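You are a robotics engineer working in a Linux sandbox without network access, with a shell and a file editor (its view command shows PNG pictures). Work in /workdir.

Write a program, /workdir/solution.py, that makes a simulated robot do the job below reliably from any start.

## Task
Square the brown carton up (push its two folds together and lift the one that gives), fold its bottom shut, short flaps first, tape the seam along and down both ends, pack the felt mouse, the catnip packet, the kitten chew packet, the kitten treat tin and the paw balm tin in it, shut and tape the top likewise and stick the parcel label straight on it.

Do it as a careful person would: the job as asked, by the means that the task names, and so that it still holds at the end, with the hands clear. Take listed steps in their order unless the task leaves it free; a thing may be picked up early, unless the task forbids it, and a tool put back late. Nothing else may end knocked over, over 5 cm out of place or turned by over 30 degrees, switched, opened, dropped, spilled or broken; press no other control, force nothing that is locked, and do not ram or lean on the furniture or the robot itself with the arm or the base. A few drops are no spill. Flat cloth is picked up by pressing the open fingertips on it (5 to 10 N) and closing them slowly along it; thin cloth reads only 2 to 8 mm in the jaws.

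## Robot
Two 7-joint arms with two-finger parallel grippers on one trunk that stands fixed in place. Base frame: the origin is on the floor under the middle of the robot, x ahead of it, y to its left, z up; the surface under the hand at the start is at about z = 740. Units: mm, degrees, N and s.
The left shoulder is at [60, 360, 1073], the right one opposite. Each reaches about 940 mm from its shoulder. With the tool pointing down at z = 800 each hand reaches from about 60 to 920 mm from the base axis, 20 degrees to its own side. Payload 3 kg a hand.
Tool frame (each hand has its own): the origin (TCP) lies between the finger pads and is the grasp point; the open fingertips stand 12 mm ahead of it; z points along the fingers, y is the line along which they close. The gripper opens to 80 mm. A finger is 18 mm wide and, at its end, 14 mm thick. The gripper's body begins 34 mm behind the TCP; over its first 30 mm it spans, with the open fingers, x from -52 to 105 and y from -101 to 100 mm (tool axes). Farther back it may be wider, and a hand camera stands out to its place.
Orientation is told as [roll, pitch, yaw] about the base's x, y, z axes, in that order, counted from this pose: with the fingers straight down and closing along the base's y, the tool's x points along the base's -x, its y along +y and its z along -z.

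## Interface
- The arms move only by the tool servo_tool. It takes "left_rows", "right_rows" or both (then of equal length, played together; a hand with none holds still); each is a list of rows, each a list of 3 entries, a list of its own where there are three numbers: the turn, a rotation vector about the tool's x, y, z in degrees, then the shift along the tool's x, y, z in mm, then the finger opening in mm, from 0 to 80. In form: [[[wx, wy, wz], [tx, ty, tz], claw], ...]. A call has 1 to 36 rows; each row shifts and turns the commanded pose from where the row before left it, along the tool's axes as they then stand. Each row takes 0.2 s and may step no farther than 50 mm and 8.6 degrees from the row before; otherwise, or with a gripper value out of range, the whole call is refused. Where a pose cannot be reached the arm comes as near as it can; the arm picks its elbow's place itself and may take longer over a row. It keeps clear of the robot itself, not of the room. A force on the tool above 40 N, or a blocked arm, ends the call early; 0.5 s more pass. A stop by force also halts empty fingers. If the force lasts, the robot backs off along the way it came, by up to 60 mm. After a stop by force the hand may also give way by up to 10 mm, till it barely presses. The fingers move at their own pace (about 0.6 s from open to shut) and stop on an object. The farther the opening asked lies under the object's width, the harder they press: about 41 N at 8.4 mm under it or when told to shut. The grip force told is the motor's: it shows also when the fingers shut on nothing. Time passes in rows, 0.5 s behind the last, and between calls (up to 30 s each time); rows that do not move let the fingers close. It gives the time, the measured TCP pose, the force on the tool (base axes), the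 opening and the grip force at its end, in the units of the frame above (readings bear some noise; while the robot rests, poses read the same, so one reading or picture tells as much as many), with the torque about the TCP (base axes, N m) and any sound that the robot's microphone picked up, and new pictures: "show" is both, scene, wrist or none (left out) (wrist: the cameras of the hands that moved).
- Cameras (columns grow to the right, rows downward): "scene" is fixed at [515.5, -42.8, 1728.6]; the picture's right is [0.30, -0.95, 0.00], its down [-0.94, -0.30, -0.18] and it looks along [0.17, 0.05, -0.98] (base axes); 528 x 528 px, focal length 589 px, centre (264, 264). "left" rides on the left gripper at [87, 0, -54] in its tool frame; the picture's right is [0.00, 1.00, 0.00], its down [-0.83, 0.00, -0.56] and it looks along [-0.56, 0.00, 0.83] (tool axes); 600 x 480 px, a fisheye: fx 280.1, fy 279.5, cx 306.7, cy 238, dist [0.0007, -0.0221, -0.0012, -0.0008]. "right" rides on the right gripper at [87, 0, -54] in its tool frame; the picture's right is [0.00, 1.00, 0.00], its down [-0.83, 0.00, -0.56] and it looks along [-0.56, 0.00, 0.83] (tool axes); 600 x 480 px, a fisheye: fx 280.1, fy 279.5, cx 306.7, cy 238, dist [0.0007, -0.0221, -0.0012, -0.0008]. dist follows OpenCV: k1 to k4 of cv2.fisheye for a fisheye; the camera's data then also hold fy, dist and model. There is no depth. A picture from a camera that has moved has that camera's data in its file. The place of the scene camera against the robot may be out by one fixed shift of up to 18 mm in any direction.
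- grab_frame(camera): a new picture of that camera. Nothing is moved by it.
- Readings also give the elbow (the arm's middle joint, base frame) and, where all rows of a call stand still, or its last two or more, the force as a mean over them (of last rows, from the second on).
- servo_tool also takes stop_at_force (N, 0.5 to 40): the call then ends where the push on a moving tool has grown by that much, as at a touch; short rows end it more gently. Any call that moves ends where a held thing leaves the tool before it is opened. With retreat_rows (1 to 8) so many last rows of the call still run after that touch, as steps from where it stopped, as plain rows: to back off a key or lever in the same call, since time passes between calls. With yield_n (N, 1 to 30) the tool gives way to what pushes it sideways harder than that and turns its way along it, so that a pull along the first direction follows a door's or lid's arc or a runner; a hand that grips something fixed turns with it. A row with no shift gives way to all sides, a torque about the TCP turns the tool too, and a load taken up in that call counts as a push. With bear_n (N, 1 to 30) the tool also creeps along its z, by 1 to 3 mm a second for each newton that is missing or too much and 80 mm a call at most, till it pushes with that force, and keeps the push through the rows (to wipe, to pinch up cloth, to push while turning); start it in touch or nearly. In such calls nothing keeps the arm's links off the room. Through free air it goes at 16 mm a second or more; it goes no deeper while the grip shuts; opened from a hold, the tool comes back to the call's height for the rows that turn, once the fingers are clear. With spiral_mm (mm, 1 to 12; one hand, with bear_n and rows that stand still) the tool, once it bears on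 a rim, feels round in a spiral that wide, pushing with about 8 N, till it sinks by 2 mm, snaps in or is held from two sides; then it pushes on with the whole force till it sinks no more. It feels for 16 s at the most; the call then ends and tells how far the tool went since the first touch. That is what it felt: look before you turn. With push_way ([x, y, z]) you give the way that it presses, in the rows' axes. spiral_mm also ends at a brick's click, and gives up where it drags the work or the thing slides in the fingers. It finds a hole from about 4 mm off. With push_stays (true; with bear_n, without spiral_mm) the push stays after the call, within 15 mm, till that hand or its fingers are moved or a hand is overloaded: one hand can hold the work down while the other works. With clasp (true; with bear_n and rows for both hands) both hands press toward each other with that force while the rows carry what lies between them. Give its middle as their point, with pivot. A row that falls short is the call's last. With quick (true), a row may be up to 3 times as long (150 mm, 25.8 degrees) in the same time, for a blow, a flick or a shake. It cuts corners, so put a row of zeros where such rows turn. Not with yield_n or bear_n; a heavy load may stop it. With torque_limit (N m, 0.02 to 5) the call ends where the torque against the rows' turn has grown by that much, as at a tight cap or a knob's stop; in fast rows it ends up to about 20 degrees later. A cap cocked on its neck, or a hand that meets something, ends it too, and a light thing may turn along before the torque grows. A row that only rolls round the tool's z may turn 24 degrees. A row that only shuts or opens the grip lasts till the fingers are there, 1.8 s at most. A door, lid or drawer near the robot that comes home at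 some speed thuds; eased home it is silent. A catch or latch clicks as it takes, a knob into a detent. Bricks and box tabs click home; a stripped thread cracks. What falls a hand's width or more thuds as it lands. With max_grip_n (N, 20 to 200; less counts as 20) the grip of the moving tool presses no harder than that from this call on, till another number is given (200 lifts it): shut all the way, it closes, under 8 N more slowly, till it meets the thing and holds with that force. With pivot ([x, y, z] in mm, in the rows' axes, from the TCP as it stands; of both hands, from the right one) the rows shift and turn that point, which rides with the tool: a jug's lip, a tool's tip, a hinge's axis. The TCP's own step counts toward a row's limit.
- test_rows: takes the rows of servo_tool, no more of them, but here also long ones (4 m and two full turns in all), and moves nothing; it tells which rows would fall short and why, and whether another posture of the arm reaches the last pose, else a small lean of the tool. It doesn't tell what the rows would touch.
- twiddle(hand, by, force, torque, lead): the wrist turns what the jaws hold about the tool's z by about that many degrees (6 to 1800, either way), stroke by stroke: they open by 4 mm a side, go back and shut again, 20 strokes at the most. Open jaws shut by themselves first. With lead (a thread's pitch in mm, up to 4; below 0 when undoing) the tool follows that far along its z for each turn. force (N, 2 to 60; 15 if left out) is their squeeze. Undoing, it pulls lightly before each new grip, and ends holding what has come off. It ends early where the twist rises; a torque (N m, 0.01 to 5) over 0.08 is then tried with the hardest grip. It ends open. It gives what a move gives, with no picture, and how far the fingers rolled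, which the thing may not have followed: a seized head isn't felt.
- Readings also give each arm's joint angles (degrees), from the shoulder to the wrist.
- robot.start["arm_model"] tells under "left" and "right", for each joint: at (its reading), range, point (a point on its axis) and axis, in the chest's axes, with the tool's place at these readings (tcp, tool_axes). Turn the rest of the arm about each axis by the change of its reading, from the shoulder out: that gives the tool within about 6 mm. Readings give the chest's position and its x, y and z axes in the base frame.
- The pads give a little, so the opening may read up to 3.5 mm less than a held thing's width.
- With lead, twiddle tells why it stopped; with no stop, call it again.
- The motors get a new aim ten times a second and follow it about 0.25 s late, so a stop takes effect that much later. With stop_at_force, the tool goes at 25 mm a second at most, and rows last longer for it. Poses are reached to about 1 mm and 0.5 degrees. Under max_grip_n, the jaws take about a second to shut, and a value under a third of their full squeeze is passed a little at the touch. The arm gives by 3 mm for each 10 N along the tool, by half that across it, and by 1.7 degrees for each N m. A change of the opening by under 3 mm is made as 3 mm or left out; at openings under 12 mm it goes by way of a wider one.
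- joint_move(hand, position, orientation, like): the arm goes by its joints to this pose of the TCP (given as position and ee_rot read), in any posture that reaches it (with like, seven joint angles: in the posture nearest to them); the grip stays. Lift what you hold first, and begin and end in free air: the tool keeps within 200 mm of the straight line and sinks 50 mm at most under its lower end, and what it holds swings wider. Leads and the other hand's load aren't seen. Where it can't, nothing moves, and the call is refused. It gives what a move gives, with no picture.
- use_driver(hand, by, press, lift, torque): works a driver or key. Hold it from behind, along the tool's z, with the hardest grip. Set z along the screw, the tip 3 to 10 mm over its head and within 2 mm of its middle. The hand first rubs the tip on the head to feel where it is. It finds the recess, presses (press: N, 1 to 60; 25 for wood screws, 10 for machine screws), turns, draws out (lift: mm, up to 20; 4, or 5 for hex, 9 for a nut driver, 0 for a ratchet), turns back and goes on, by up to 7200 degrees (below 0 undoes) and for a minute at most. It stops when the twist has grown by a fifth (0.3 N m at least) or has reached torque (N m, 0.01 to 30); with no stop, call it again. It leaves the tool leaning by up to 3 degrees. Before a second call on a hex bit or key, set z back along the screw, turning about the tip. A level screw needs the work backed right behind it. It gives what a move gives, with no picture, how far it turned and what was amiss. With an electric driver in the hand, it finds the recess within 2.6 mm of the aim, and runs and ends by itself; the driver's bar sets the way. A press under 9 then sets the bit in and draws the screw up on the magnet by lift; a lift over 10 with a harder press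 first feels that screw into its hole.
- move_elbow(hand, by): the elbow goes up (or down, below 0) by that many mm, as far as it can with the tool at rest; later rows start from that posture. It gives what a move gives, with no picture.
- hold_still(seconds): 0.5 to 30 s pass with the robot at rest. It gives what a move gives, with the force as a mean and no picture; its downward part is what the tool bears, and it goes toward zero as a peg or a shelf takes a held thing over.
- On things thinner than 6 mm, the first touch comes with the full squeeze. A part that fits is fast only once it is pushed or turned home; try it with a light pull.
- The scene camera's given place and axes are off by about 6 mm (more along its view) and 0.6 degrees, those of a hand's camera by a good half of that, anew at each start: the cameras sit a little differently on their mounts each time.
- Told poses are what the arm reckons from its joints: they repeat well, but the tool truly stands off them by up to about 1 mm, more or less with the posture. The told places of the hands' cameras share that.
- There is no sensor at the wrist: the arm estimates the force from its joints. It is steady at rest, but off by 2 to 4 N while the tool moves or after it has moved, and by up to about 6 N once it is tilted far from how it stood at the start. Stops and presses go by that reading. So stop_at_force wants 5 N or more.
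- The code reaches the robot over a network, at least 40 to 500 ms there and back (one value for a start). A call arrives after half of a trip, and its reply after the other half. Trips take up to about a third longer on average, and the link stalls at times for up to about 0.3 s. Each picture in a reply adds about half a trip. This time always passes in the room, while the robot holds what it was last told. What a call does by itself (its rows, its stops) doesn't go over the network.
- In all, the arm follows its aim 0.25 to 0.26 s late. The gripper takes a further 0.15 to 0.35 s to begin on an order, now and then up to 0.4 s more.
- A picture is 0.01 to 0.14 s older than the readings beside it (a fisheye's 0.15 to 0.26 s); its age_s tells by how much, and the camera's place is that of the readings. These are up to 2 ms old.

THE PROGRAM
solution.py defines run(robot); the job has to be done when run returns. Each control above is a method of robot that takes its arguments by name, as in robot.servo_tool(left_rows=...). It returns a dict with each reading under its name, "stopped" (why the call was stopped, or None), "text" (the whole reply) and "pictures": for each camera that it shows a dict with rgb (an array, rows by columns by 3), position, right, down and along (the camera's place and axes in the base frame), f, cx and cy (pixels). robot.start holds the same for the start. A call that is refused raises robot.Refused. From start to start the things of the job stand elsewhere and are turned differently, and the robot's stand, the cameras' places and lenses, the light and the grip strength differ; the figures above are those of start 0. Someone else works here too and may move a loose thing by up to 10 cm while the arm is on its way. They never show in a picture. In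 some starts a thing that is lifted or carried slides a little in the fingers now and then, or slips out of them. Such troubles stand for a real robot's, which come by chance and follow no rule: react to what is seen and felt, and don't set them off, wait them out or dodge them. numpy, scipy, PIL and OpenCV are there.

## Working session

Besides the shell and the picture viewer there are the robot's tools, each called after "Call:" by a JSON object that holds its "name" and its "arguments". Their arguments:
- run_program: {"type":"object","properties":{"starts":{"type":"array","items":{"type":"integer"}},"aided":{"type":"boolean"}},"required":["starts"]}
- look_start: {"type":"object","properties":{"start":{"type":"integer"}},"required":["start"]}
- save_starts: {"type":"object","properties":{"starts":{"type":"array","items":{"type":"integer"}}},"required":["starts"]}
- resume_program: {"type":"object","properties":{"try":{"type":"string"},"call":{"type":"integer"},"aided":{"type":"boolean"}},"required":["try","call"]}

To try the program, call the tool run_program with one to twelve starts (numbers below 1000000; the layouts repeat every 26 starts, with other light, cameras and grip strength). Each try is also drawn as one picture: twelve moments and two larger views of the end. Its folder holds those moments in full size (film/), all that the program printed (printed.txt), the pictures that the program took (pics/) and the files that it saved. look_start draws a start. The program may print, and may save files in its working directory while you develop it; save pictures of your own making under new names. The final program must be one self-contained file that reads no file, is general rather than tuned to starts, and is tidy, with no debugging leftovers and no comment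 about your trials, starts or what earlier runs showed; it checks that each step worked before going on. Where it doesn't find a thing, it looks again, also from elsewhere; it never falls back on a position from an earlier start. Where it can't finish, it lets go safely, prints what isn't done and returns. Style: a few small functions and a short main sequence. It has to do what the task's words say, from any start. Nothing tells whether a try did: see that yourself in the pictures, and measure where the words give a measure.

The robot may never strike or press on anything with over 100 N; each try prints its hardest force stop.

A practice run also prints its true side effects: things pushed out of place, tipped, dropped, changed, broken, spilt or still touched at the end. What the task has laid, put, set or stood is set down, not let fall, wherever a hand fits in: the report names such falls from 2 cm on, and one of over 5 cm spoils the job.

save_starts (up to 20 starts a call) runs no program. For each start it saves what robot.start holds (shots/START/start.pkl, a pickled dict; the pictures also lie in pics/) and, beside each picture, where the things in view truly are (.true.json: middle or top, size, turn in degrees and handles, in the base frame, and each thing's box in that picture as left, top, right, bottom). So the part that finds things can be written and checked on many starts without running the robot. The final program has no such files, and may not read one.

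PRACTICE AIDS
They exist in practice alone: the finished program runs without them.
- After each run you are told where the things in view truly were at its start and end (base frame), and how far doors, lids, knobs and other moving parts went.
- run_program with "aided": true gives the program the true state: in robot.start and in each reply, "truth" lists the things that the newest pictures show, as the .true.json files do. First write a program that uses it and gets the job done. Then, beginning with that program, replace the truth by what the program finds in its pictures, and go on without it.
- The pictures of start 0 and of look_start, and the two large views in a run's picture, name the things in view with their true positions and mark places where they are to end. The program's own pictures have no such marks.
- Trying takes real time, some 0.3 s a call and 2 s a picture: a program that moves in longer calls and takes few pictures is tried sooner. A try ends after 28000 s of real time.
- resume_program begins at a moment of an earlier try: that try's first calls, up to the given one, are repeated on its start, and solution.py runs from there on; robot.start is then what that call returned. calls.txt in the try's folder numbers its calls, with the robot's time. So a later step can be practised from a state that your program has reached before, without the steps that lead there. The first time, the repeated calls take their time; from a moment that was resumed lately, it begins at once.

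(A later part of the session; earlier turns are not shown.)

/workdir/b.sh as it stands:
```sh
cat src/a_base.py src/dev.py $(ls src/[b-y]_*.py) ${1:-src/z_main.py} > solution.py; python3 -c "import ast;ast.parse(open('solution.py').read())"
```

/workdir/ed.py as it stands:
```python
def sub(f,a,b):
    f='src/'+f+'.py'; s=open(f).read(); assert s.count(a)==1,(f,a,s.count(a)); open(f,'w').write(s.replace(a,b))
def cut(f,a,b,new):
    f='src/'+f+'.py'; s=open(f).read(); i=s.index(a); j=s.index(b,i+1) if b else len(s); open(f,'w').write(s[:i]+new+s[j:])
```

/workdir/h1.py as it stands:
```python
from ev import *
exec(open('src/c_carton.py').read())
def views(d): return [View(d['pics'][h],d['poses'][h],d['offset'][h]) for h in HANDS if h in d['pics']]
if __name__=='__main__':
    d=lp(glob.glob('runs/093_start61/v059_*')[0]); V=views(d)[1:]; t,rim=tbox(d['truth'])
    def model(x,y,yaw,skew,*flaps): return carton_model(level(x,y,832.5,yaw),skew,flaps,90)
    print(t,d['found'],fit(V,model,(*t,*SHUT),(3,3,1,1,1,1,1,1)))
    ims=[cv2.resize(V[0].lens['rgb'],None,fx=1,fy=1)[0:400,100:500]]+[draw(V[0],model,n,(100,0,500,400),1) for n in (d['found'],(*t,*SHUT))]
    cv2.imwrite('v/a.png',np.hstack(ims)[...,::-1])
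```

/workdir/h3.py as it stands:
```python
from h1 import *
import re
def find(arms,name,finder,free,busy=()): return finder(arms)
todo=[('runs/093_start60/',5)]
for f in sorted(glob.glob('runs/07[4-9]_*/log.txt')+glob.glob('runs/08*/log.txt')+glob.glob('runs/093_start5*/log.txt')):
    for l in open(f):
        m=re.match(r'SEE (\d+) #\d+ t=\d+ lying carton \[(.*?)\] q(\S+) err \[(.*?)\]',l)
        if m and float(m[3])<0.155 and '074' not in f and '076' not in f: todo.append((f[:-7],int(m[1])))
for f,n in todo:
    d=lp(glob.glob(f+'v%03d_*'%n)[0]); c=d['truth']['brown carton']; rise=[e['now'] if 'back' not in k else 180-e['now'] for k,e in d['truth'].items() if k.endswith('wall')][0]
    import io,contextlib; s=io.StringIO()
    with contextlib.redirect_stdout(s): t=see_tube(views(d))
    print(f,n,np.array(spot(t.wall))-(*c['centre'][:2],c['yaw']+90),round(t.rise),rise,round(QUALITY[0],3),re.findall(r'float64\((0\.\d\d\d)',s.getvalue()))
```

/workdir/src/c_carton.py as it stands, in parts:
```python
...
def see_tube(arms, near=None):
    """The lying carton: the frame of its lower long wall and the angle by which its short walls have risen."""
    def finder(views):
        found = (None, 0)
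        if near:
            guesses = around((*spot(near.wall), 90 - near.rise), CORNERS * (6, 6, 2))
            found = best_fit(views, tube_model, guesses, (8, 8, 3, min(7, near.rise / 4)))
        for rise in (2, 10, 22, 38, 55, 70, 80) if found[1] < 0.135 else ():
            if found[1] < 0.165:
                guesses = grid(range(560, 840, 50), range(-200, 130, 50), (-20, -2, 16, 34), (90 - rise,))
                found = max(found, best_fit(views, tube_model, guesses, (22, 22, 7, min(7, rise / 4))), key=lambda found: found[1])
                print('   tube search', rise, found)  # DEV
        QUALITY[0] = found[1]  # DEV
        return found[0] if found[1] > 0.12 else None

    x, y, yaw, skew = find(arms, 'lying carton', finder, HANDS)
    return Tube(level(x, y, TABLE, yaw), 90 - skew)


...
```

```bash
cd /workdir && for s in 53 56; do grep -n "not well" -B9 -A12 runs/093_start$s/log.txt | cut -c1-200 | head -24; done
```

```text
136-SEE 42 #320 t=692 carton [ 588.5 -109.   -17.7   -2.1   -2.9   -0.8   -1.2  -27.9] q0.19 err [-0.1  1.5  0.3  0.2] bt-29 fb90 ft0 lt0 rt-1 
137-   packed felt[ 85.   4. -72.] y-95 t162 catnip[-80. -31. -69.] y-105 t0 chew[  3. -41. -70.] y-108 t4
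138-   in box kitten chew packet 2880
139-STEP #321 t=692 pack the kitten treat tin
140-SEE 43 #326 t=700 kitten treat tin [836.  242.1 -34.6] q0.24 err [ 0.  -0.9] (0, 836, 242, -35, 0.24, 0.5) (0, 756, 264, -90, 0.16, 0.8) 
141-   choice [165   0   0  12] 19 [836.  242.1 792. ] 42
142-SEE 44 #330 t=707 kitten treat tin [836.  242.2 -34.6] q0.21 err [-0.  -0.8] (0, 836, 242, -63, 0.21, 0.6) (0, 836, 242, -35, 0.21, 0.6) 
143-   choice [165   0   0  12] 19 [836.  242.2 792. ] 42
144-   grip 37.6 0.0
145:FAILED #335 t=718 the kitten treat tin is not well in the fingers | pick:1208 < pack:1277
146-end #335 t=718 l[834.  244.5 781.4] F[-3.1 -0.3 -1.6] w38 q[  2  61   8  69   2  42 -46] r[ 640.3 -479.9 1079.8] F[0.4 0.4 1.3] w0 q[  -3    8   -9  108    1   65 -103]
147-SEE 45 #338 t=718 failed None q0.00 err  
148:While trying to pack the kitten treat tin: the kitten treat tin is not well in the fingers.
149-STEP #344 t=734 pack the kitten treat tin
150-   #346 tight left [ 40  33   1  84 -12  69 119] travel
151-SEE 46 #347 t=741 carton [ 589.  -107.9  -17.3   -1.2   -3.1   -1.2    0.5  -29. ] q0.20 err [0.4 2.6 0.7 1.1] bb90 bt-29 ft0 lt0 rt-1 
152-   packed felt[ 85.   2. -72.] y-95 t162 catnip[-80. -31. -70.] y-105 t0 chew[  3. -42. -70.] y-108 t4
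153-   in box kitten treat tin 0
154-SEE 47 #350 t=748 carton [ 588.2 -109.7  -17.5   -2.1   -2.7   -0.8   -0.7  -30.3] q0.20 err [-0.3  0.7  0.5  0.2] bb90 bt-29 fb90 ft0 lt0 rt-1 
155-   packed felt[ 85.   5. -72.] y-95 t162 catnip[-80. -30. -69.] y-105 t0 chew[  3. -40. -70.] y-108 t4
156-   in box kitten treat tin 0
157-SEE 48 #355 t=755 kitten treat tin [839.  301.5  30.2] q0.26 err [ 1.  -0.5] (0, 839, 302, 30, 0.26, 0.6) (0, 756, 264, -90, 0.17, 0.8) 
158-   choice [105   0   0  12] 19 [839.  301.5 792. ] 42
159-SEE 49 #359 t=761 kitten treat tin [838.2 301.7  30.2] q0.24 err [ 0.2 -0.3] (0, 838, 302, 30, 0.24, 0.6) (0, 838, 302, -45, 0.23, 0.6) 
84-up #176 t=401 l[649.2 -40.1 921.2] F[-0.2  1.1 -2.9] w3 q[  22   39   16   85  -13   58 -138] r[ 680.  -400.3 1100.2] F[ 0.4  0.  -0.2] w50 q[ 0 12 -4 99  1 70 -4]
85-SEE 21 #181 t=408 carton [ 582.5 -114.3  -19.8   -1.9   -0.     0.9   -2.8    5.9] q0.14 err [2.5 1.2 0.2 0.1] bb90 bt0 ft0 lt0 rt0 
86-down [-1.4 -1.4 61.1] #184 t=416 l[607.6 -32.6 893.6] F[ 0.9 -0.4 -1.1] w3 r[ 579.7 -204.9  931.1] F[0.1 0.7 5.1] w0
87-STEP #188 t=427 pack the felt mouse
88-SEE 22 #193 t=438 felt mouse [682. 174.   0.] q0.17 err [21.  1.] 
89-   choice [180 -20   0   0] 7 [682. 174. 775.] 25
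90-SEE 23 #197 t=444 felt mouse [679. 175.   0.] q0.00 err [18.  2.] 
91-   choice [180 -20   0 -10] 6 [679. 175. 775.] 25
92-   grip 0.0 25.4
93:FAILED #202 t=456 the felt mouse is not well in the fingers | pick:1208 < pack:1277
94-end #202 t=456 l[679.4 174.7 767.5] F[ 0.5 -0.6 -1.4] w0 q[14 47  3 94 -4 50 -1] r[ 640.  -480.  1079.5] F[-0.3 -0.7 -0.5] w0 q[  -2    8  -10  108    2   65 -103]
95-SEE 24 #205 t=456 failed None q0.00 err  
96:While trying to pack the felt mouse: the felt mouse is not well in the fingers.
97-STEP #212 t=473 pack the felt mouse
98-SEE 25 #215 t=481 carton [ 581.1 -112.9  -19.6   -1.9   -0.5    0.3   -1.1  -28.6] q0.18 err [0.6 1.5 0.4 0.3] bb90 bt-29 fb90 ft0 lb89 lt0 rb89 rt0 
99-   packed
100-   in box felt mouse 12
101-SEE 26 #218 t=489 carton [ 580.5 -113.6  -19.4   -1.5   -0.3   -0.4   -1.3  -30.5] q0.17 err [-0.1  0.8  0.6  0.8] bb90 bt-29 fb90 ft0 lb89 lt0 rb89 rt0 
102-   packed
103-   in box felt mouse 24
104-SEE 27 #223 t=496 felt mouse None q0.17 err  
105-SEE 28 #225 t=500 felt mouse [615. 170.   0.] q0.00 err [20.  2.] 
106-   choice [180 -30   0 -40] -6 [615. 170. 775.] 25
107-SEE 29 #229 t=508 felt mouse [614. 169.   0.] q0.00 err [19.  1.] 
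```

```bash
cd /workdir && sed -i 's/^todo=\[/import h1; h1.find=find\ntodo=[/' h3.py && time python3 h3.py
```

```text
Still running in the background as job /tmp/bash_jobs.1000/de3013059fe3 (pid 6064).
```

```bash
cd /workdir && cat /tmp/bash_jobs.1000/de3013059fe3/stdout; sh b.sh
```

```text
(no output)
```

```bash
cat /tmp/bash_jobs.1000/de3013059fe3/stdout /tmp/bash_jobs.1000/de3013059fe3/stderr
```

```text
runs/093_start60/ 5 [-5.4 -1.2 -0.1] 12 12.199999999999989 0.213 ['0.110', '0.213']
runs/077_start44/ 4 [69.9 70.   8.1] 92 2.0 0.169 ['0.154', '0.158', '0.158', '0.158', '0.158', '0.158', '0.168']
runs/077_start46/ 4 [-2.7 -0.4 -0.3] 3 2.0 0.156 ['0.156', '0.156', '0.156', '0.156', '0.156', '0.156', '0.156']
runs/077_start47/ 4 [ 1.5 -2.   0.7] 3 2.0 0.166 ['0.157', '0.161', '0.166']
runs/079_start44/ 4 [107.5  66.9   8. ] 92 2.0 0.173 ['0.150', '0.150', '0.150', '0.150', '0.150', '0.150', '0.172']
runs/079_start49/ 4 [-4.1 -1.1  0.3] 4 2.0 0.145 ['0.141', '0.144', '0.144', '0.144', '0.144', '0.144', '0.144']
runs/087_start49/ 4 [  58.8 -170.8   -0.6] 45 2.0 0.16 ['0.139', '0.139', '0.139', '0.160', '0.160', '0.160', '0.160']
runs/087_start49/ 5 [-1.5 -0.2  0.1] 74 73.3 0.141 ['0.065', '0.069', '0.069', '0.082', '0.140', '0.140', '0.140']
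runs/087_start49/ 6 [-0.4 -0.3  0. ] 74 73.3 0.151 ['0.071', '0.071', '0.071', '0.078', '0.149', '0.150', '0.150']
runs/093_start53/ 4 [ 0.6  0.3 -0.6] 3 2.0 0.157 ['0.152', '0.157', '0.157', '0.157', '0.157', '0.157', '0.157']
runs/093_start54/ 4 [ 0.5 -1.8  0.4] 3 2.0 0.167 ['0.167']
runs/093_start56/ 5 [ 1.7  1.  -0.2] 74 74.3 0.141 ['0.063', '0.064', '0.074', '0.082', '0.129', '0.138', '0.140']
runs/093_start56/ 6 [1.9 0.5 0.2] 74 74.3 0.143 ['0.073', '0.076', '0.076', '0.077', '0.134', '0.140', '0.142']

real	12m35.628s
user	24m40.483s
sys	0m16.189s
```

```bash
cd /workdir && cat > e1.py <<'E'
from ed import *
cut('c_carton',"        for rise in (2, 10","            if found[1] < 0.165","""        for rise in rises if found[1] < 0.135 else ():
""")
sub('c_carton',"""    x, y, yaw, skew = find(arms, 'lying carton'""","""    rises = (near.rise,) if near and near.rise < 60 else (2, 10, 22, 38, 55, 72)
    x, y, yaw, skew = find(arms, 'lying carton'""")
E
python3 e1.py; sh b.sh; cp -r src old/src_098
```

```text
(no output)
```

Call:
{"name": "run_program", "arguments": {"starts": [62,63,64,65,66,67], "aided": true}}

```text
start 62: the program ran to its end; ended at 1036 s after 485 calls; force stops 0; side effects: none; picture: runs/098_start62/film.png
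truly, at the start (base frame, mm): brown carton middle [628.0, -12.0, 742.0], turned -102.0 degrees; felt mouse middle [661.0, 173.0, 762.0], turned 0.0 degrees; brown carton inside top [589.0, -4.0, 828.0], turned -102.0 degrees; catnip packet middle [836.0, 313.0, 766.0], turned -88.0 degrees; kitten chew packet middle [752.0, 315.0, 767.0], turned -93.0 degrees; kitten treat tin middle [836.0, 193.0, 771.0], turned -90.0 degrees; paw balm tin middle [756.0, 215.0, 764.0], turned -90.0 degrees; parcel label middle [583.0, 297.0, 825.0], turned -90.0 degrees; label feeder middle [609.0, 297.0, 787.0], turned -90.0 degrees; brown carton back wall middle [592.0, -178.0, 752.0], turned to 178.0 degrees (shut 90.0, open 0.0); brown carton back top flap middle [679.0, -197.0, 752.0], turned to 0.0 degrees (shut 90.0, open 0.0); brown carton right wall middle [587.0, -203.0, 745.0], turned to 2.0 degrees (shut 90.0, open 0.0); brown carton back bottom flap middle [505.0, -159.0, 752.0], turned to 0.0 degrees (shut 90.0, open 0.0); brown carton right top flap middle [670.0, -220.0, 745.0], turned to -0.0 degrees (shut 90.0, open 0.0); brown carton right bottom flap middle [504.0, -185.0, 745.0], turned to -0.0 degrees (shut 90.0, open 0.0); brown carton left wall middle [633.0, 13.0, 749.0], turned to 2.0 degrees (shut 90.0, open 0.0)
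truly, at the end (base frame, mm): brown carton middle [599.0, -215.0, 787.0], turned 160.0 degrees; parcel label middle [611.0, -173.0, 835.0], turned -110.0 degrees; label feeder middle [609.0, 297.0, 787.0], turned -90.0 degrees; brown carton front top flap middle [613.0, -174.0, 833.0], turned to 90.2 degrees (shut 90.0, open 0.0); brown carton left top flap middle [689.0, -157.0, 829.0], turned to 89.9 degrees (shut 90.0, open 0.0); blue tape gun middle [769.0, -442.0, 779.0], turned -5.0 degrees; brown carton right top flap middle [561.0, -107.0, 829.0], turned to 89.9 degrees (shut 90.0, open 0.0); goods board middle [700.0, 255.0, 745.0], turned -90.0 degrees; brown carton back top flap middle [637.0, -90.0, 833.0], turned to 90.2 degrees (shut 90.0, open 0.0); brown carton left wall middle [730.0, -170.0, 787.0], turned to 87.7 degrees (shut 90.0, open 0.0); tape gun board middle [776.0, -442.0, 745.0], turned -98.0 degrees; tea towel middle [450.0, 702.0, 882.0], its own corners [[283.0, 815.0, 880.0], [285.0, 811.0, 882.0], [292.0, 812.0, 883.0], [296.0, 812.0, 886.0]], 27% lying open; brown carton right wall middle [520.0, -94.0, 787.0], turned to 87.7 degrees (shut 90.0, open 0.0)
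truly, parts that move: brown carton back wall turns from 90 (shut) to 0 (open) degrees: 178 at the start, 55.1 to 178 on the way, 92.3 at the end; brown carton back top flap turns from 90 (shut) to 0 (open) degrees: 0 at the start, -35.2 to 90.3 on the way, 90.2 at the end; brown carton right wall turns from 90 (shut) to 0 (open) degrees: 2 at the start, 2 to 124.9 on the way, 87.7 at the end; brown carton back bottom flap turns from 90 (shut) to 0 (open) degrees: 0 at the start, -35.2 to 90.3 on the way, 90 at the end; brown carton right top flap turns from 90 (shut) to 0 (open) degrees: -0 at the start, -1.5 to 91.3 on the way, 89.9 at the end; brown carton right bottom flap turns from 90 (shut) to 0 (open) degrees: -0 at the start, -0 to 91.4 on the way, 89.7 at the end; brown carton left wall turns from 90 (shut) to 0 (open) degrees: 2 at the start, 2 to 124.9 on the way, 87.7 at the end; brown carton left bottom flap turns from 90 (shut) to 0 (open) degrees: 0 at the start, 0 to 91.6 on the way, 89.7 at the end
peek labelled [ 625.6 -132.4  -20.    -2.2] (array([  0.2, -43.2,   0.7]), np.float64(0.0), 0) l F[-1.  -0.6 -1.4] w14.3 r F[-0.2  0.3  0.5] w44.0
The parcel is done.

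start 63: the program ran to its end; ended at 2544 s after 1211 calls; force stops 1, the hardest at 40 N; side effects: none; picture: runs/098_start63/film.png
truly, at the start (base frame, mm): brown carton middle [705.0, -51.0, 742.0], turned -102.0 degrees; felt mouse middle [661.0, 123.0, 762.0], turned 0.0 degrees; brown carton inside top [666.0, -43.0, 828.0], turned -102.0 degrees; catnip packet middle [836.0, 263.0, 766.0], turned -88.0 degrees; kitten chew packet middle [752.0, 265.0, 767.0], turned -93.0 degrees; kitten treat tin middle [836.0, 143.0, 771.0], turned -90.0 degrees; paw balm tin middle [756.0, 165.0, 764.0], turned -90.0 degrees; parcel label middle [583.0, 247.0, 825.0], turned -90.0 degrees; label feeder middle [609.0, 247.0, 787.0], turned -90.0 degrees; goods board middle [700.0, 205.0, 745.0], turned -90.0 degrees; brown carton back bottom flap middle [582.0, -199.0, 752.0], turned to 0.0 degrees (shut 90.0, open 0.0); brown carton right bottom flap middle [581.0, -224.0, 745.0], turned to -0.0 degrees (shut 90.0, open 0.0); brown carton back wall middle [669.0, -217.0, 752.0], turned to 178.0 degrees (shut 90.0, open 0.0); brown carton right wall middle [664.0, -242.0, 745.0], turned to 2.0 degrees (shut 90.0, open 0.0); brown carton back top flap middle [756.0, -236.0, 752.0], turned to 0.0 degrees (shut 90.0, open 0.0); brown carton right top flap middle [747.0, -260.0, 745.0], turned to -0.0 degrees (shut 90.0, open 0.0)
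truly, at the end (base frame, mm): brown carton middle [609.0, -219.0, 787.0], turned 160.0 degrees; felt mouse middle [713.0, -145.0, 760.0], turned -86.0 degrees; parcel label middle [583.0, 247.0, 825.0], turned -90.0 degrees; brown carton front top flap middle [621.0, -188.0, 860.0], turned to 50.8 degrees (shut 90.0, open 0.0); label feeder middle [609.0, 247.0, 787.0], turned -90.0 degrees; blue tape gun middle [681.0, -486.0, 779.0], turned 1.0 degrees; brown carton left top flap middle [700.0, -161.0, 830.0], turned to 88.9 degrees (shut 90.0, open 0.0); tape gun board middle [686.0, -484.0, 745.0], turned -93.0 degrees; brown carton right top flap middle [572.0, -111.0, 832.0], turned to 85.6 degrees (shut 90.0, open 0.0); tea towel middle [450.0, 652.0, 882.0], its own corners [[283.0, 765.0, 880.0], [285.0, 761.0, 882.0], [292.0, 762.0, 883.0], [296.0, 762.0, 886.0]], 27% lying open; brown carton left wall middle [741.0, -174.0, 787.0], turned to 87.7 degrees (shut 90.0, open 0.0); goods board middle [700.0, 205.0, 745.0], turned -90.0 degrees; brown carton right wall middle [531.0, -98.0, 787.0], turned to 87.7 degrees (shut 90.0, open 0.0); brown carton left bottom flap middle [700.0, -161.0, 745.0], turned to 89.7 degrees (shut 90.0, open 0.0)
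truly, parts that move: brown carton back bottom flap turns from 90 (shut) to 0 (open) degrees: 0 at the start, -35.4 to 90.3 on the way, 90 at the end; brown carton right bottom flap turns from 90 (shut) to 0 (open) degrees: -0 at the start, -0 to 91.7 on the way, 89.7 at the end; brown carton back wall turns from 90 (shut) to 0 (open) degrees: 178 at the start, 55.3 to 178 on the way, 92.3 at the end; brown carton right wall turns from 90 (shut) to 0 (open) degrees: 2 at the start, 2 to 124.7 on the way, 87.7 at the end; brown carton back top flap turns from 90 (shut) to 0 (open) degrees: 0 at the start, -129.5 to 1.1 on the way, -75.9 at the end; brown carton right top flap turns from 90 (shut) to 0 (open) degrees: -0 at the start, -1.4 to 91.9 on the way, 85.6 at the end; brown carton left wall turns from 90 (shut) to 0 (open) degrees: 2 at the start, 2 to 124.7 on the way, 87.7 at the end; brown carton left top flap turns from 90 (shut) to 0 (open) degrees: 0 at the start, -1.3 to 94 on the way, 88.9 at the end
FAILED #327 t=708 stopped in row 12 (left hand): the held thing left the tool; the commanded pose is now the | move:148 < go:153 < travel:163 < put_in:1241 < pack:1294
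FAILED #355 t=763 stopped in row 8 (left hand): the force on the tool passed its limit at 40 N (the readings | move:148 < go:153 < push_clear:1177 < pick:1215 < pack:1293
FAILED #395 t=850 the hand met something on its way to the paw balm tin | pick:1218 < pack:1293
FAILED #555 t=1193 there is no tape on the near half of the seam and the near end and the far half of the sea | shut_and_tape:1020
FAILED #662 t=1413 the carton cannot be found | find:435 < see_parcel:552 < bare_places:1000 < shut_and_tape:1017
FAILED #774 t=1643 there is no tape on the near half of the seam and the near end and the far half of the sea | shut_and_tape:1020
FAILED #881 t=1868 there is no tape on the near half of the seam and the near end and the far half of the sea | shut_and_tape:1020
FAILED #990 t=2088 there is no tape on the near half of the seam and the near end and the far half of the sea | shut_and_tape:1020
FAILED #1096 t=2308 there is no tape on the near half of the seam and the near end and the far half of the sea | shut_and_tape:1020
FAILED #1203 t=2528 there is no tape on the near half of the seam and the near end and the far half of the sea | shut_and_tape:1020
Not done: shut and tape its top, stick the label on.

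start 64: the program ran to its end; ended at 1016 s after 481 calls; force stops 0; side effects: none; picture: runs/098_start64/film.png
truly, at the start (base frame, mm): brown carton middle [636.0, -48.0, 742.0], turned -108.0 degrees; felt mouse middle [661.0, 123.0, 762.0], turned 0.0 degrees; brown carton inside top [599.0, -36.0, 828.0], turned -108.0 degrees; catnip packet middle [836.0, 263.0, 766.0], turned -88.0 degrees; kitten chew packet middle [752.0, 265.0, 767.0], turned -93.0 degrees; kitten treat tin middle [836.0, 143.0, 771.0], turned -90.0 degrees; paw balm tin middle [756.0, 165.0, 764.0], turned -90.0 degrees; parcel label middle [583.0, 247.0, 825.0], turned -90.0 degrees; brown carton back top flap middle [668.0, -237.0, 752.0], turned to 0.0 degrees (shut 90.0, open 0.0); brown carton back wall middle [583.0, -209.0, 752.0], turned to 178.0 degrees (shut 90.0, open 0.0); brown carton right top flap middle [656.0, -260.0, 745.0], turned to -0.0 degrees (shut 90.0, open 0.0); brown carton right wall middle [575.0, -233.0, 745.0], turned to 2.0 degrees (shut 90.0, open 0.0); label feeder middle [609.0, 247.0, 787.0], turned -90.0 degrees; brown carton back bottom flap middle [499.0, -182.0, 752.0], turned to 0.0 degrees (shut 90.0, open 0.0); brown carton right bottom flap middle [495.0, -207.0, 745.0], turned to -0.0 degrees (shut 90.0, open 0.0); brown carton front top flap middle [721.0, -76.0, 742.0], turned to 0.0 degrees (shut 90.0, open 0.0)
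truly, at the end (base frame, mm): brown carton middle [599.0, -217.0, 787.0], turned 160.0 degrees; parcel label middle [610.0, -173.0, 835.0], turned -110.0 degrees; brown carton front top flap middle [614.0, -176.0, 833.0], turned to 90.2 degrees (shut 90.0, open 0.0); label feeder middle [609.0, 247.0, 787.0], turned -90.0 degrees; brown carton left top flap middle [690.0, -159.0, 829.0], turned to 89.9 degrees (shut 90.0, open 0.0); blue tape gun middle [722.0, -497.0, 779.0], turned -6.0 degrees; tea towel middle [450.0, 652.0, 882.0], its own corners [[283.0, 765.0, 880.0], [285.0, 761.0, 882.0], [292.0, 762.0, 883.0], [296.0, 762.0, 886.0]], 27% lying open; brown carton right top flap middle [562.0, -109.0, 829.0], turned to 89.9 degrees (shut 90.0, open 0.0); tape gun board middle [729.0, -497.0, 745.0], turned -99.0 degrees; brown carton back top flap middle [637.0, -92.0, 833.0], turned to 90.2 degrees (shut 90.0, open 0.0); brown carton left wall middle [731.0, -172.0, 787.0], turned to 87.7 degrees (shut 90.0, open 0.0); goods board middle [700.0, 205.0, 745.0], turned -90.0 degrees; brown carton right wall middle [520.0, -96.0, 787.0], turned to 87.7 degrees (shut 90.0, open 0.0)
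truly, parts that move: brown carton back top flap turns from 90 (shut) to 0 (open) degrees: 0 at the start, -35.6 to 90.3 on the way, 90.2 at the end; brown carton back wall turns from 90 (shut) to 0 (open) degrees: 178 at the start, 55.2 to 178 on the way, 92.3 at the end; brown carton right top flap turns from 90 (shut) to 0 (open) degrees: -0 at the start, -1.6 to 90.7 on the way, 89.9 at the end; brown carton right wall turns from 90 (shut) to 0 (open) degrees: 2 at the start, 2 to 124.8 on the way, 87.7 at the end; brown carton back bottom flap turns from 90 (shut) to 0 (open) degrees: 0 at the start, -34.8 to 90.3 on the way, 90 at the end; brown carton right bottom flap turns from 90 (shut) to 0 (open) degrees: -0 at the start, -0 to 90.9 on the way, 89.7 at the end; brown carton front top flap turns from 90 (shut) to 0 (open) degrees: 0 at the start, -1.5 to 90.3 on the way, 90.2 at the end; brown carton left top flap turns from 90 (shut) to 0 (open) degrees: 0 at the start, -1.5 to 90.6 on the way, 89.9 at the end
peek labelled [ 625.4 -134.3  -20.    -2.4] (array([ -1.2, -41.6,   0.7]), np.float64(0.0), 0) l F[-1.3 -1.4 -0.5] w14.4 r F[ 1.  -0.2  0.2] w44.0
The parcel is done.

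start 65: the program ran to its end; ended at 933 s after 488 calls; force stops 0; side effects: none; picture: runs/098_start65/film.png
truly, at the start (base frame, mm): brown carton middle [694.0, -104.0, 742.0], turned -99.0 degrees; felt mouse middle [667.0, 128.0, 762.0], turned 0.0 degrees; brown carton inside top [655.0, -97.0, 828.0], turned -99.0 degrees; catnip packet middle [842.0, 268.0, 766.0], turned -88.0 degrees; kitten chew packet middle [758.0, 270.0, 767.0], turned -93.0 degrees; kitten treat tin middle [842.0, 148.0, 771.0], turned -90.0 degrees; paw balm tin middle [762.0, 170.0, 764.0], turned -90.0 degrees; parcel label middle [589.0, 252.0, 825.0], turned -90.0 degrees; label feeder middle [615.0, 252.0, 787.0], turned -90.0 degrees; brown carton back bottom flap middle [578.0, -257.0, 752.0], turned to 0.0 degrees (shut 90.0, open 0.0); brown carton back wall middle [666.0, -271.0, 752.0], turned to 178.0 degrees (shut 90.0, open 0.0); brown carton front bottom flap middle [606.0, -89.0, 742.0], turned to 0.0 degrees (shut 90.0, open 0.0); brown carton left bottom flap middle [614.0, -65.0, 749.0], turned to 0.0 degrees (shut 90.0, open 0.0); brown carton left wall middle [698.0, -79.0, 749.0], turned to 2.0 degrees (shut 90.0, open 0.0); brown carton back top flap middle [754.0, -286.0, 752.0], turned to 0.0 degrees (shut 90.0, open 0.0); goods board middle [706.0, 210.0, 745.0], turned -90.0 degrees
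truly, at the end (base frame, mm): brown carton middle [600.0, -216.0, 787.0], turned 159.0 degrees; parcel label middle [611.0, -173.0, 835.0], turned -111.0 degrees; brown carton front top flap middle [616.0, -176.0, 833.0], turned to 90.2 degrees (shut 90.0, open 0.0); label feeder middle [615.0, 252.0, 787.0], turned -90.0 degrees; brown carton left top flap middle [692.0, -160.0, 829.0], turned to 89.9 degrees (shut 90.0, open 0.0); blue tape gun middle [754.0, -502.0, 779.0], turned 19.0 degrees; brown carton right top flap middle [565.0, -108.0, 829.0], turned to 89.9 degrees (shut 90.0, open 0.0); brown carton back top flap middle [641.0, -92.0, 833.0], turned to 90.2 degrees (shut 90.0, open 0.0); brown carton left wall middle [733.0, -174.0, 787.0], turned to 87.7 degrees (shut 90.0, open 0.0); goods board middle [706.0, 210.0, 745.0], turned -90.0 degrees; tape gun board middle [761.0, -499.0, 745.0], turned -74.0 degrees; brown carton right wall middle [524.0, -94.0, 787.0], turned to 87.7 degrees (shut 90.0, open 0.0)
truly, parts that move: brown carton back bottom flap turns from 90 (shut) to 0 (open) degrees: 0 at the start, -35.5 to 90.3 on the way, 90 at the end; brown carton back wall turns from 90 (shut) to 0 (open) degrees: 178 at the start, 54.9 to 178 on the way, 92.3 at the end; brown carton front bottom flap turns from 90 (shut) to 0 (open) degrees: 0 at the start, -1.5 to 90.3 on the way, 90 at the end; brown carton left bottom flap turns from 90 (shut) to 0 (open) degrees: 0 at the start, 0 to 90.7 on the way, 89.7 at the end; brown carton left wall turns from 90 (shut) to 0 (open) degrees: 2 at the start, 2 to 125.1 on the way, 87.7 at the end; brown carton back top flap turns from 90 (shut) to 0 (open) degrees: 0 at the start, -34.7 to 90.3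 on the way, 90.2 at the end; brown carton right bottom flap turns from 90 (shut) to 0 (open) degrees: -0 at the start, -0 to 90.3 on the way, 89.7 at the end; brown carton front top flap turns from 90 (shut) to 0 (open) degrees: 0 at the start, -1.5 to 90.3 on the way, 90.2 at the end
peek labelled [ 628.1 -133.9  -21.    -2.2] (array([ -1.9, -42.7,   0.7]), np.float64(0.0), 0) l F[-2.8 -2.1  0.8] w14.2 r F[-2.4 -1.2  1.2] w44.0
The parcel is done.

start 66: the program ran to its end; ended at 1097 s after 503 calls; force stops 1, the hardest at 43 N; side effects: none; picture: runs/098_start66/film.png
truly, at the start (base frame, mm): brown carton middle [632.0, -19.0, 742.0], turned -75.0 degrees; felt mouse middle [661.0, 173.0, 762.0], turned 0.0 degrees; brown carton inside top [594.0, -29.0, 828.0], turned -75.0 degrees; catnip packet middle [836.0, 313.0, 766.0], turned -88.0 degrees; kitten chew packet middle [752.0, 315.0, 767.0], turned -93.0 degrees; kitten treat tin middle [836.0, 193.0, 771.0], turned -90.0 degrees; paw balm tin middle [756.0, 215.0, 764.0], turned -90.0 degrees; parcel label middle [583.0, 297.0, 825.0], turned -90.0 degrees; label feeder middle [609.0, 297.0, 787.0], turned -90.0 degrees; goods board middle [700.0, 255.0, 745.0], turned -90.0 degrees; brown carton back bottom flap middle [591.0, -206.0, 752.0], turned to 0.0 degrees (shut 90.0, open 0.0); brown carton back wall middle [676.0, -183.0, 752.0], turned to 178.0 degrees (shut 90.0, open 0.0); brown carton right bottom flap middle [601.0, -230.0, 745.0], turned to -0.0 degrees (shut 90.0, open 0.0); brown carton right wall middle [683.0, -208.0, 745.0], turned to 2.0 degrees (shut 90.0, open 0.0); brown carton back top flap middle [762.0, -160.0, 752.0], turned to 0.0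 degrees (shut 90.0, open 0.0); brown carton right top flap middle [765.0, -185.0, 745.0], turned to -0.0 degrees (shut 90.0, open 0.0)
truly, at the end (base frame, mm): brown carton middle [599.0, -218.0, 787.0], turned 160.0 degrees; parcel label middle [609.0, -175.0, 835.0], turned -110.0 degrees; label feeder middle [608.0, 297.0, 787.0], turned -90.0 degrees; brown carton front top flap middle [613.0, -177.0, 833.0], turned to 90.2 degrees (shut 90.0, open 0.0); blue tape gun middle [697.0, -443.0, 779.0], turned -11.0 degrees; brown carton left top flap middle [689.0, -160.0, 829.0], turned to 89.9 degrees (shut 90.0, open 0.0); tape gun board middle [703.0, -447.0, 745.0], turned -103.0 degrees; brown carton right top flap middle [561.0, -110.0, 829.0], turned to 89.9 degrees (shut 90.0, open 0.0); goods board middle [700.0, 255.0, 745.0], turned -90.0 degrees; brown carton back top flap middle [637.0, -93.0, 833.0], turned to 90.2 degrees (shut 90.0, open 0.0); brown carton left wall middle [730.0, -173.0, 787.0], turned to 87.7 degrees (shut 90.0, open 0.0); brown carton right wall middle [520.0, -97.0, 787.0], turned to 87.7 degrees (shut 90.0, open 0.0)
truly, parts that move: brown carton back bottom flap turns from 90 (shut) to 0 (open) degrees: 0 at the start, -35.2 to 90.3 on the way, 90 at the end; brown carton back wall turns from 90 (shut) to 0 (open) degrees: 178 at the start, 55.3 to 178 on the way, 92.3 at the end; brown carton right bottom flap turns from 90 (shut) to 0 (open) degrees: -0 at the start, -0 to 91.8 on the way, 89.7 at the end; brown carton right wall turns from 90 (shut) to 0 (open) degrees: 2 at the start, 2 to 124.7 on the way, 87.7 at the end; brown carton back top flap turns from 90 (shut) to 0 (open) degrees: 0 at the start, -34.5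 to 90.3 on the way, 90.2 at the end; brown carton right top flap turns from 90 (shut) to 0 (open) degrees: -0 at the start, -0 to 92.5 on the way, 89.9 at the end; brown carton front bottom flap turns from 90 (shut) to 0 (open) degrees: 0 at the start, -1.5 to 90.3 on the way, 90 at the end; brown carton left top flap turns from 90 (shut) to 0 (open) degrees: 0 at the start, -1.5 to 92.2 on the way, 89.9 at the end
FAILED #21 t=48 stopped in row 36 (left hand): the force on the tool passed its limit at 43 N (the reading | move:148 < bend_creases:640 < square_up:652
peek labelled [ 625.4 -135.3  -20.    -2.4] (array([ -1.8, -42.9,   0.7]), np.float64(0.0), 0) l F[-0.2  0.5 -1.3] w14.5 r F[-1.5  1.7 -0.5] w44.0
The parcel is done.

start 67: the program ran to its end; ended at 1025 s after 487 calls; force stops 0; side effects: none; picture: runs/098_start67/film.png
truly, at the start (base frame, mm): brown carton middle [639.0, -89.0, 742.0], turned -78.0 degrees; felt mouse middle [661.0, 123.0, 762.0], turned 0.0 degrees; brown carton inside top [600.0, -97.0, 828.0], turned -78.0 degrees; catnip packet middle [836.0, 263.0, 766.0], turned -88.0 degrees; kitten chew packet middle [752.0, 265.0, 767.0], turned -93.0 degrees; kitten treat tin middle [836.0, 143.0, 771.0], turned -90.0 degrees; paw balm tin middle [756.0, 165.0, 764.0], turned -90.0 degrees; parcel label middle [583.0, 247.0, 825.0], turned -90.0 degrees; label feeder middle [609.0, 247.0, 787.0], turned -90.0 degrees; brown carton front bottom flap middle [552.0, -106.0, 742.0], turned to 0.0 degrees (shut 90.0, open 0.0); brown carton left bottom flap middle [550.0, -81.0, 749.0], turned to 0.0 degrees (shut 90.0, open 0.0); brown carton back bottom flap middle [586.0, -273.0, 752.0], turned to 0.0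 degrees (shut 90.0, open 0.0); brown carton right bottom flap middle [595.0, -297.0, 745.0], turned to -0.0 degrees (shut 90.0, open 0.0); goods board middle [700.0, 205.0, 745.0], turned -90.0 degrees; brown carton left wall middle [634.0, -64.0, 749.0], turned to 2.0 degrees (shut 90.0, open 0.0); brown carton back wall middle [673.0, -255.0, 752.0], turned to 178.0 degrees (shut 90.0, open 0.0)
truly, at the end (base frame, mm): brown carton middle [601.0, -218.0, 787.0], turned 160.0 degrees; parcel label middle [612.0, -175.0, 835.0], turned -110.0 degrees; brown carton front top flap middle [616.0, -177.0, 833.0], turned to 90.2 degrees (shut 90.0, open 0.0); label feeder middle [609.0, 247.0, 787.0], turned -90.0 degrees; brown carton left top flap middle [692.0, -160.0, 829.0], turned to 89.9 degrees (shut 90.0, open 0.0); brown carton right top flap middle [564.0, -110.0, 829.0], turned to 89.9 degrees (shut 90.0, open 0.0); tea towel middle [450.0, 652.0, 882.0], its own corners [[283.0, 765.0, 880.0], [285.0, 761.0, 882.0], [292.0, 762.0, 883.0], [296.0, 762.0, 886.0]], 27% lying open; blue tape gun middle [755.0, -493.0, 779.0], turned -6.0 degrees; brown carton back top flap middle [640.0, -93.0, 833.0], turned to 90.2 degrees (shut 90.0, open 0.0); brown carton left wall middle [733.0, -173.0, 787.0], turned to 87.7 degrees (shut 90.0, open 0.0); tape gun board middle [762.0, -492.0, 745.0], turned -98.0 degrees; goods board middle [700.0, 205.0, 745.0], turned -90.0 degrees; brown carton right wall middle [523.0, -97.0, 787.0], turned to 87.7 degrees (shut 90.0, open 0.0)
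truly, parts that move: brown carton front bottom flap turns from 90 (shut) to 0 (open) degrees: 0 at the start, -1.5 to 90.3 on the way, 90 at the end; brown carton left bottom flap turns from 90 (shut) to 0 (open) degrees: 0 at the start, 0 to 90.8 on the way, 89.7 at the end; brown carton back bottom flap turns from 90 (shut) to 0 (open) degrees: 0 at the start, -35 to 90.3 on the way, 90 at the end; brown carton right bottom flap turns from 90 (shut) to 0 (open) degrees: -0 at the start, -0 to 90.7 on the way, 89.7 at the end; brown carton left wall turns from 90 (shut) to 0 (open) degrees: 2 at the start, 2 to 124.4 on the way, 87.7 at the end; brown carton back wall turns from 90 (shut) to 0 (open) degrees: 178 at the start, 55.6 to 178 on the way, 92.3 at the end; brown carton right wall turns from 90 (shut) to 0 (open) degrees: 2 at the start, 2 to 124.4 on the way, 87.7 at the end; brown carton right top flap turns from 90 (shut) to 0 (open) degrees: -0 at the start, -0.8 to 91.9 on the way, 89.9 at the end
peek labelled [ 627.8 -135.5  -20.    -2. ] (array([ -1.4, -42.6,   0.7]), np.float64(0.0), 0) l F[ 0.  -0.3 -2.2] w14.3 r F[-0.5  0.1  0.1] w43.9
The parcel is done.
```

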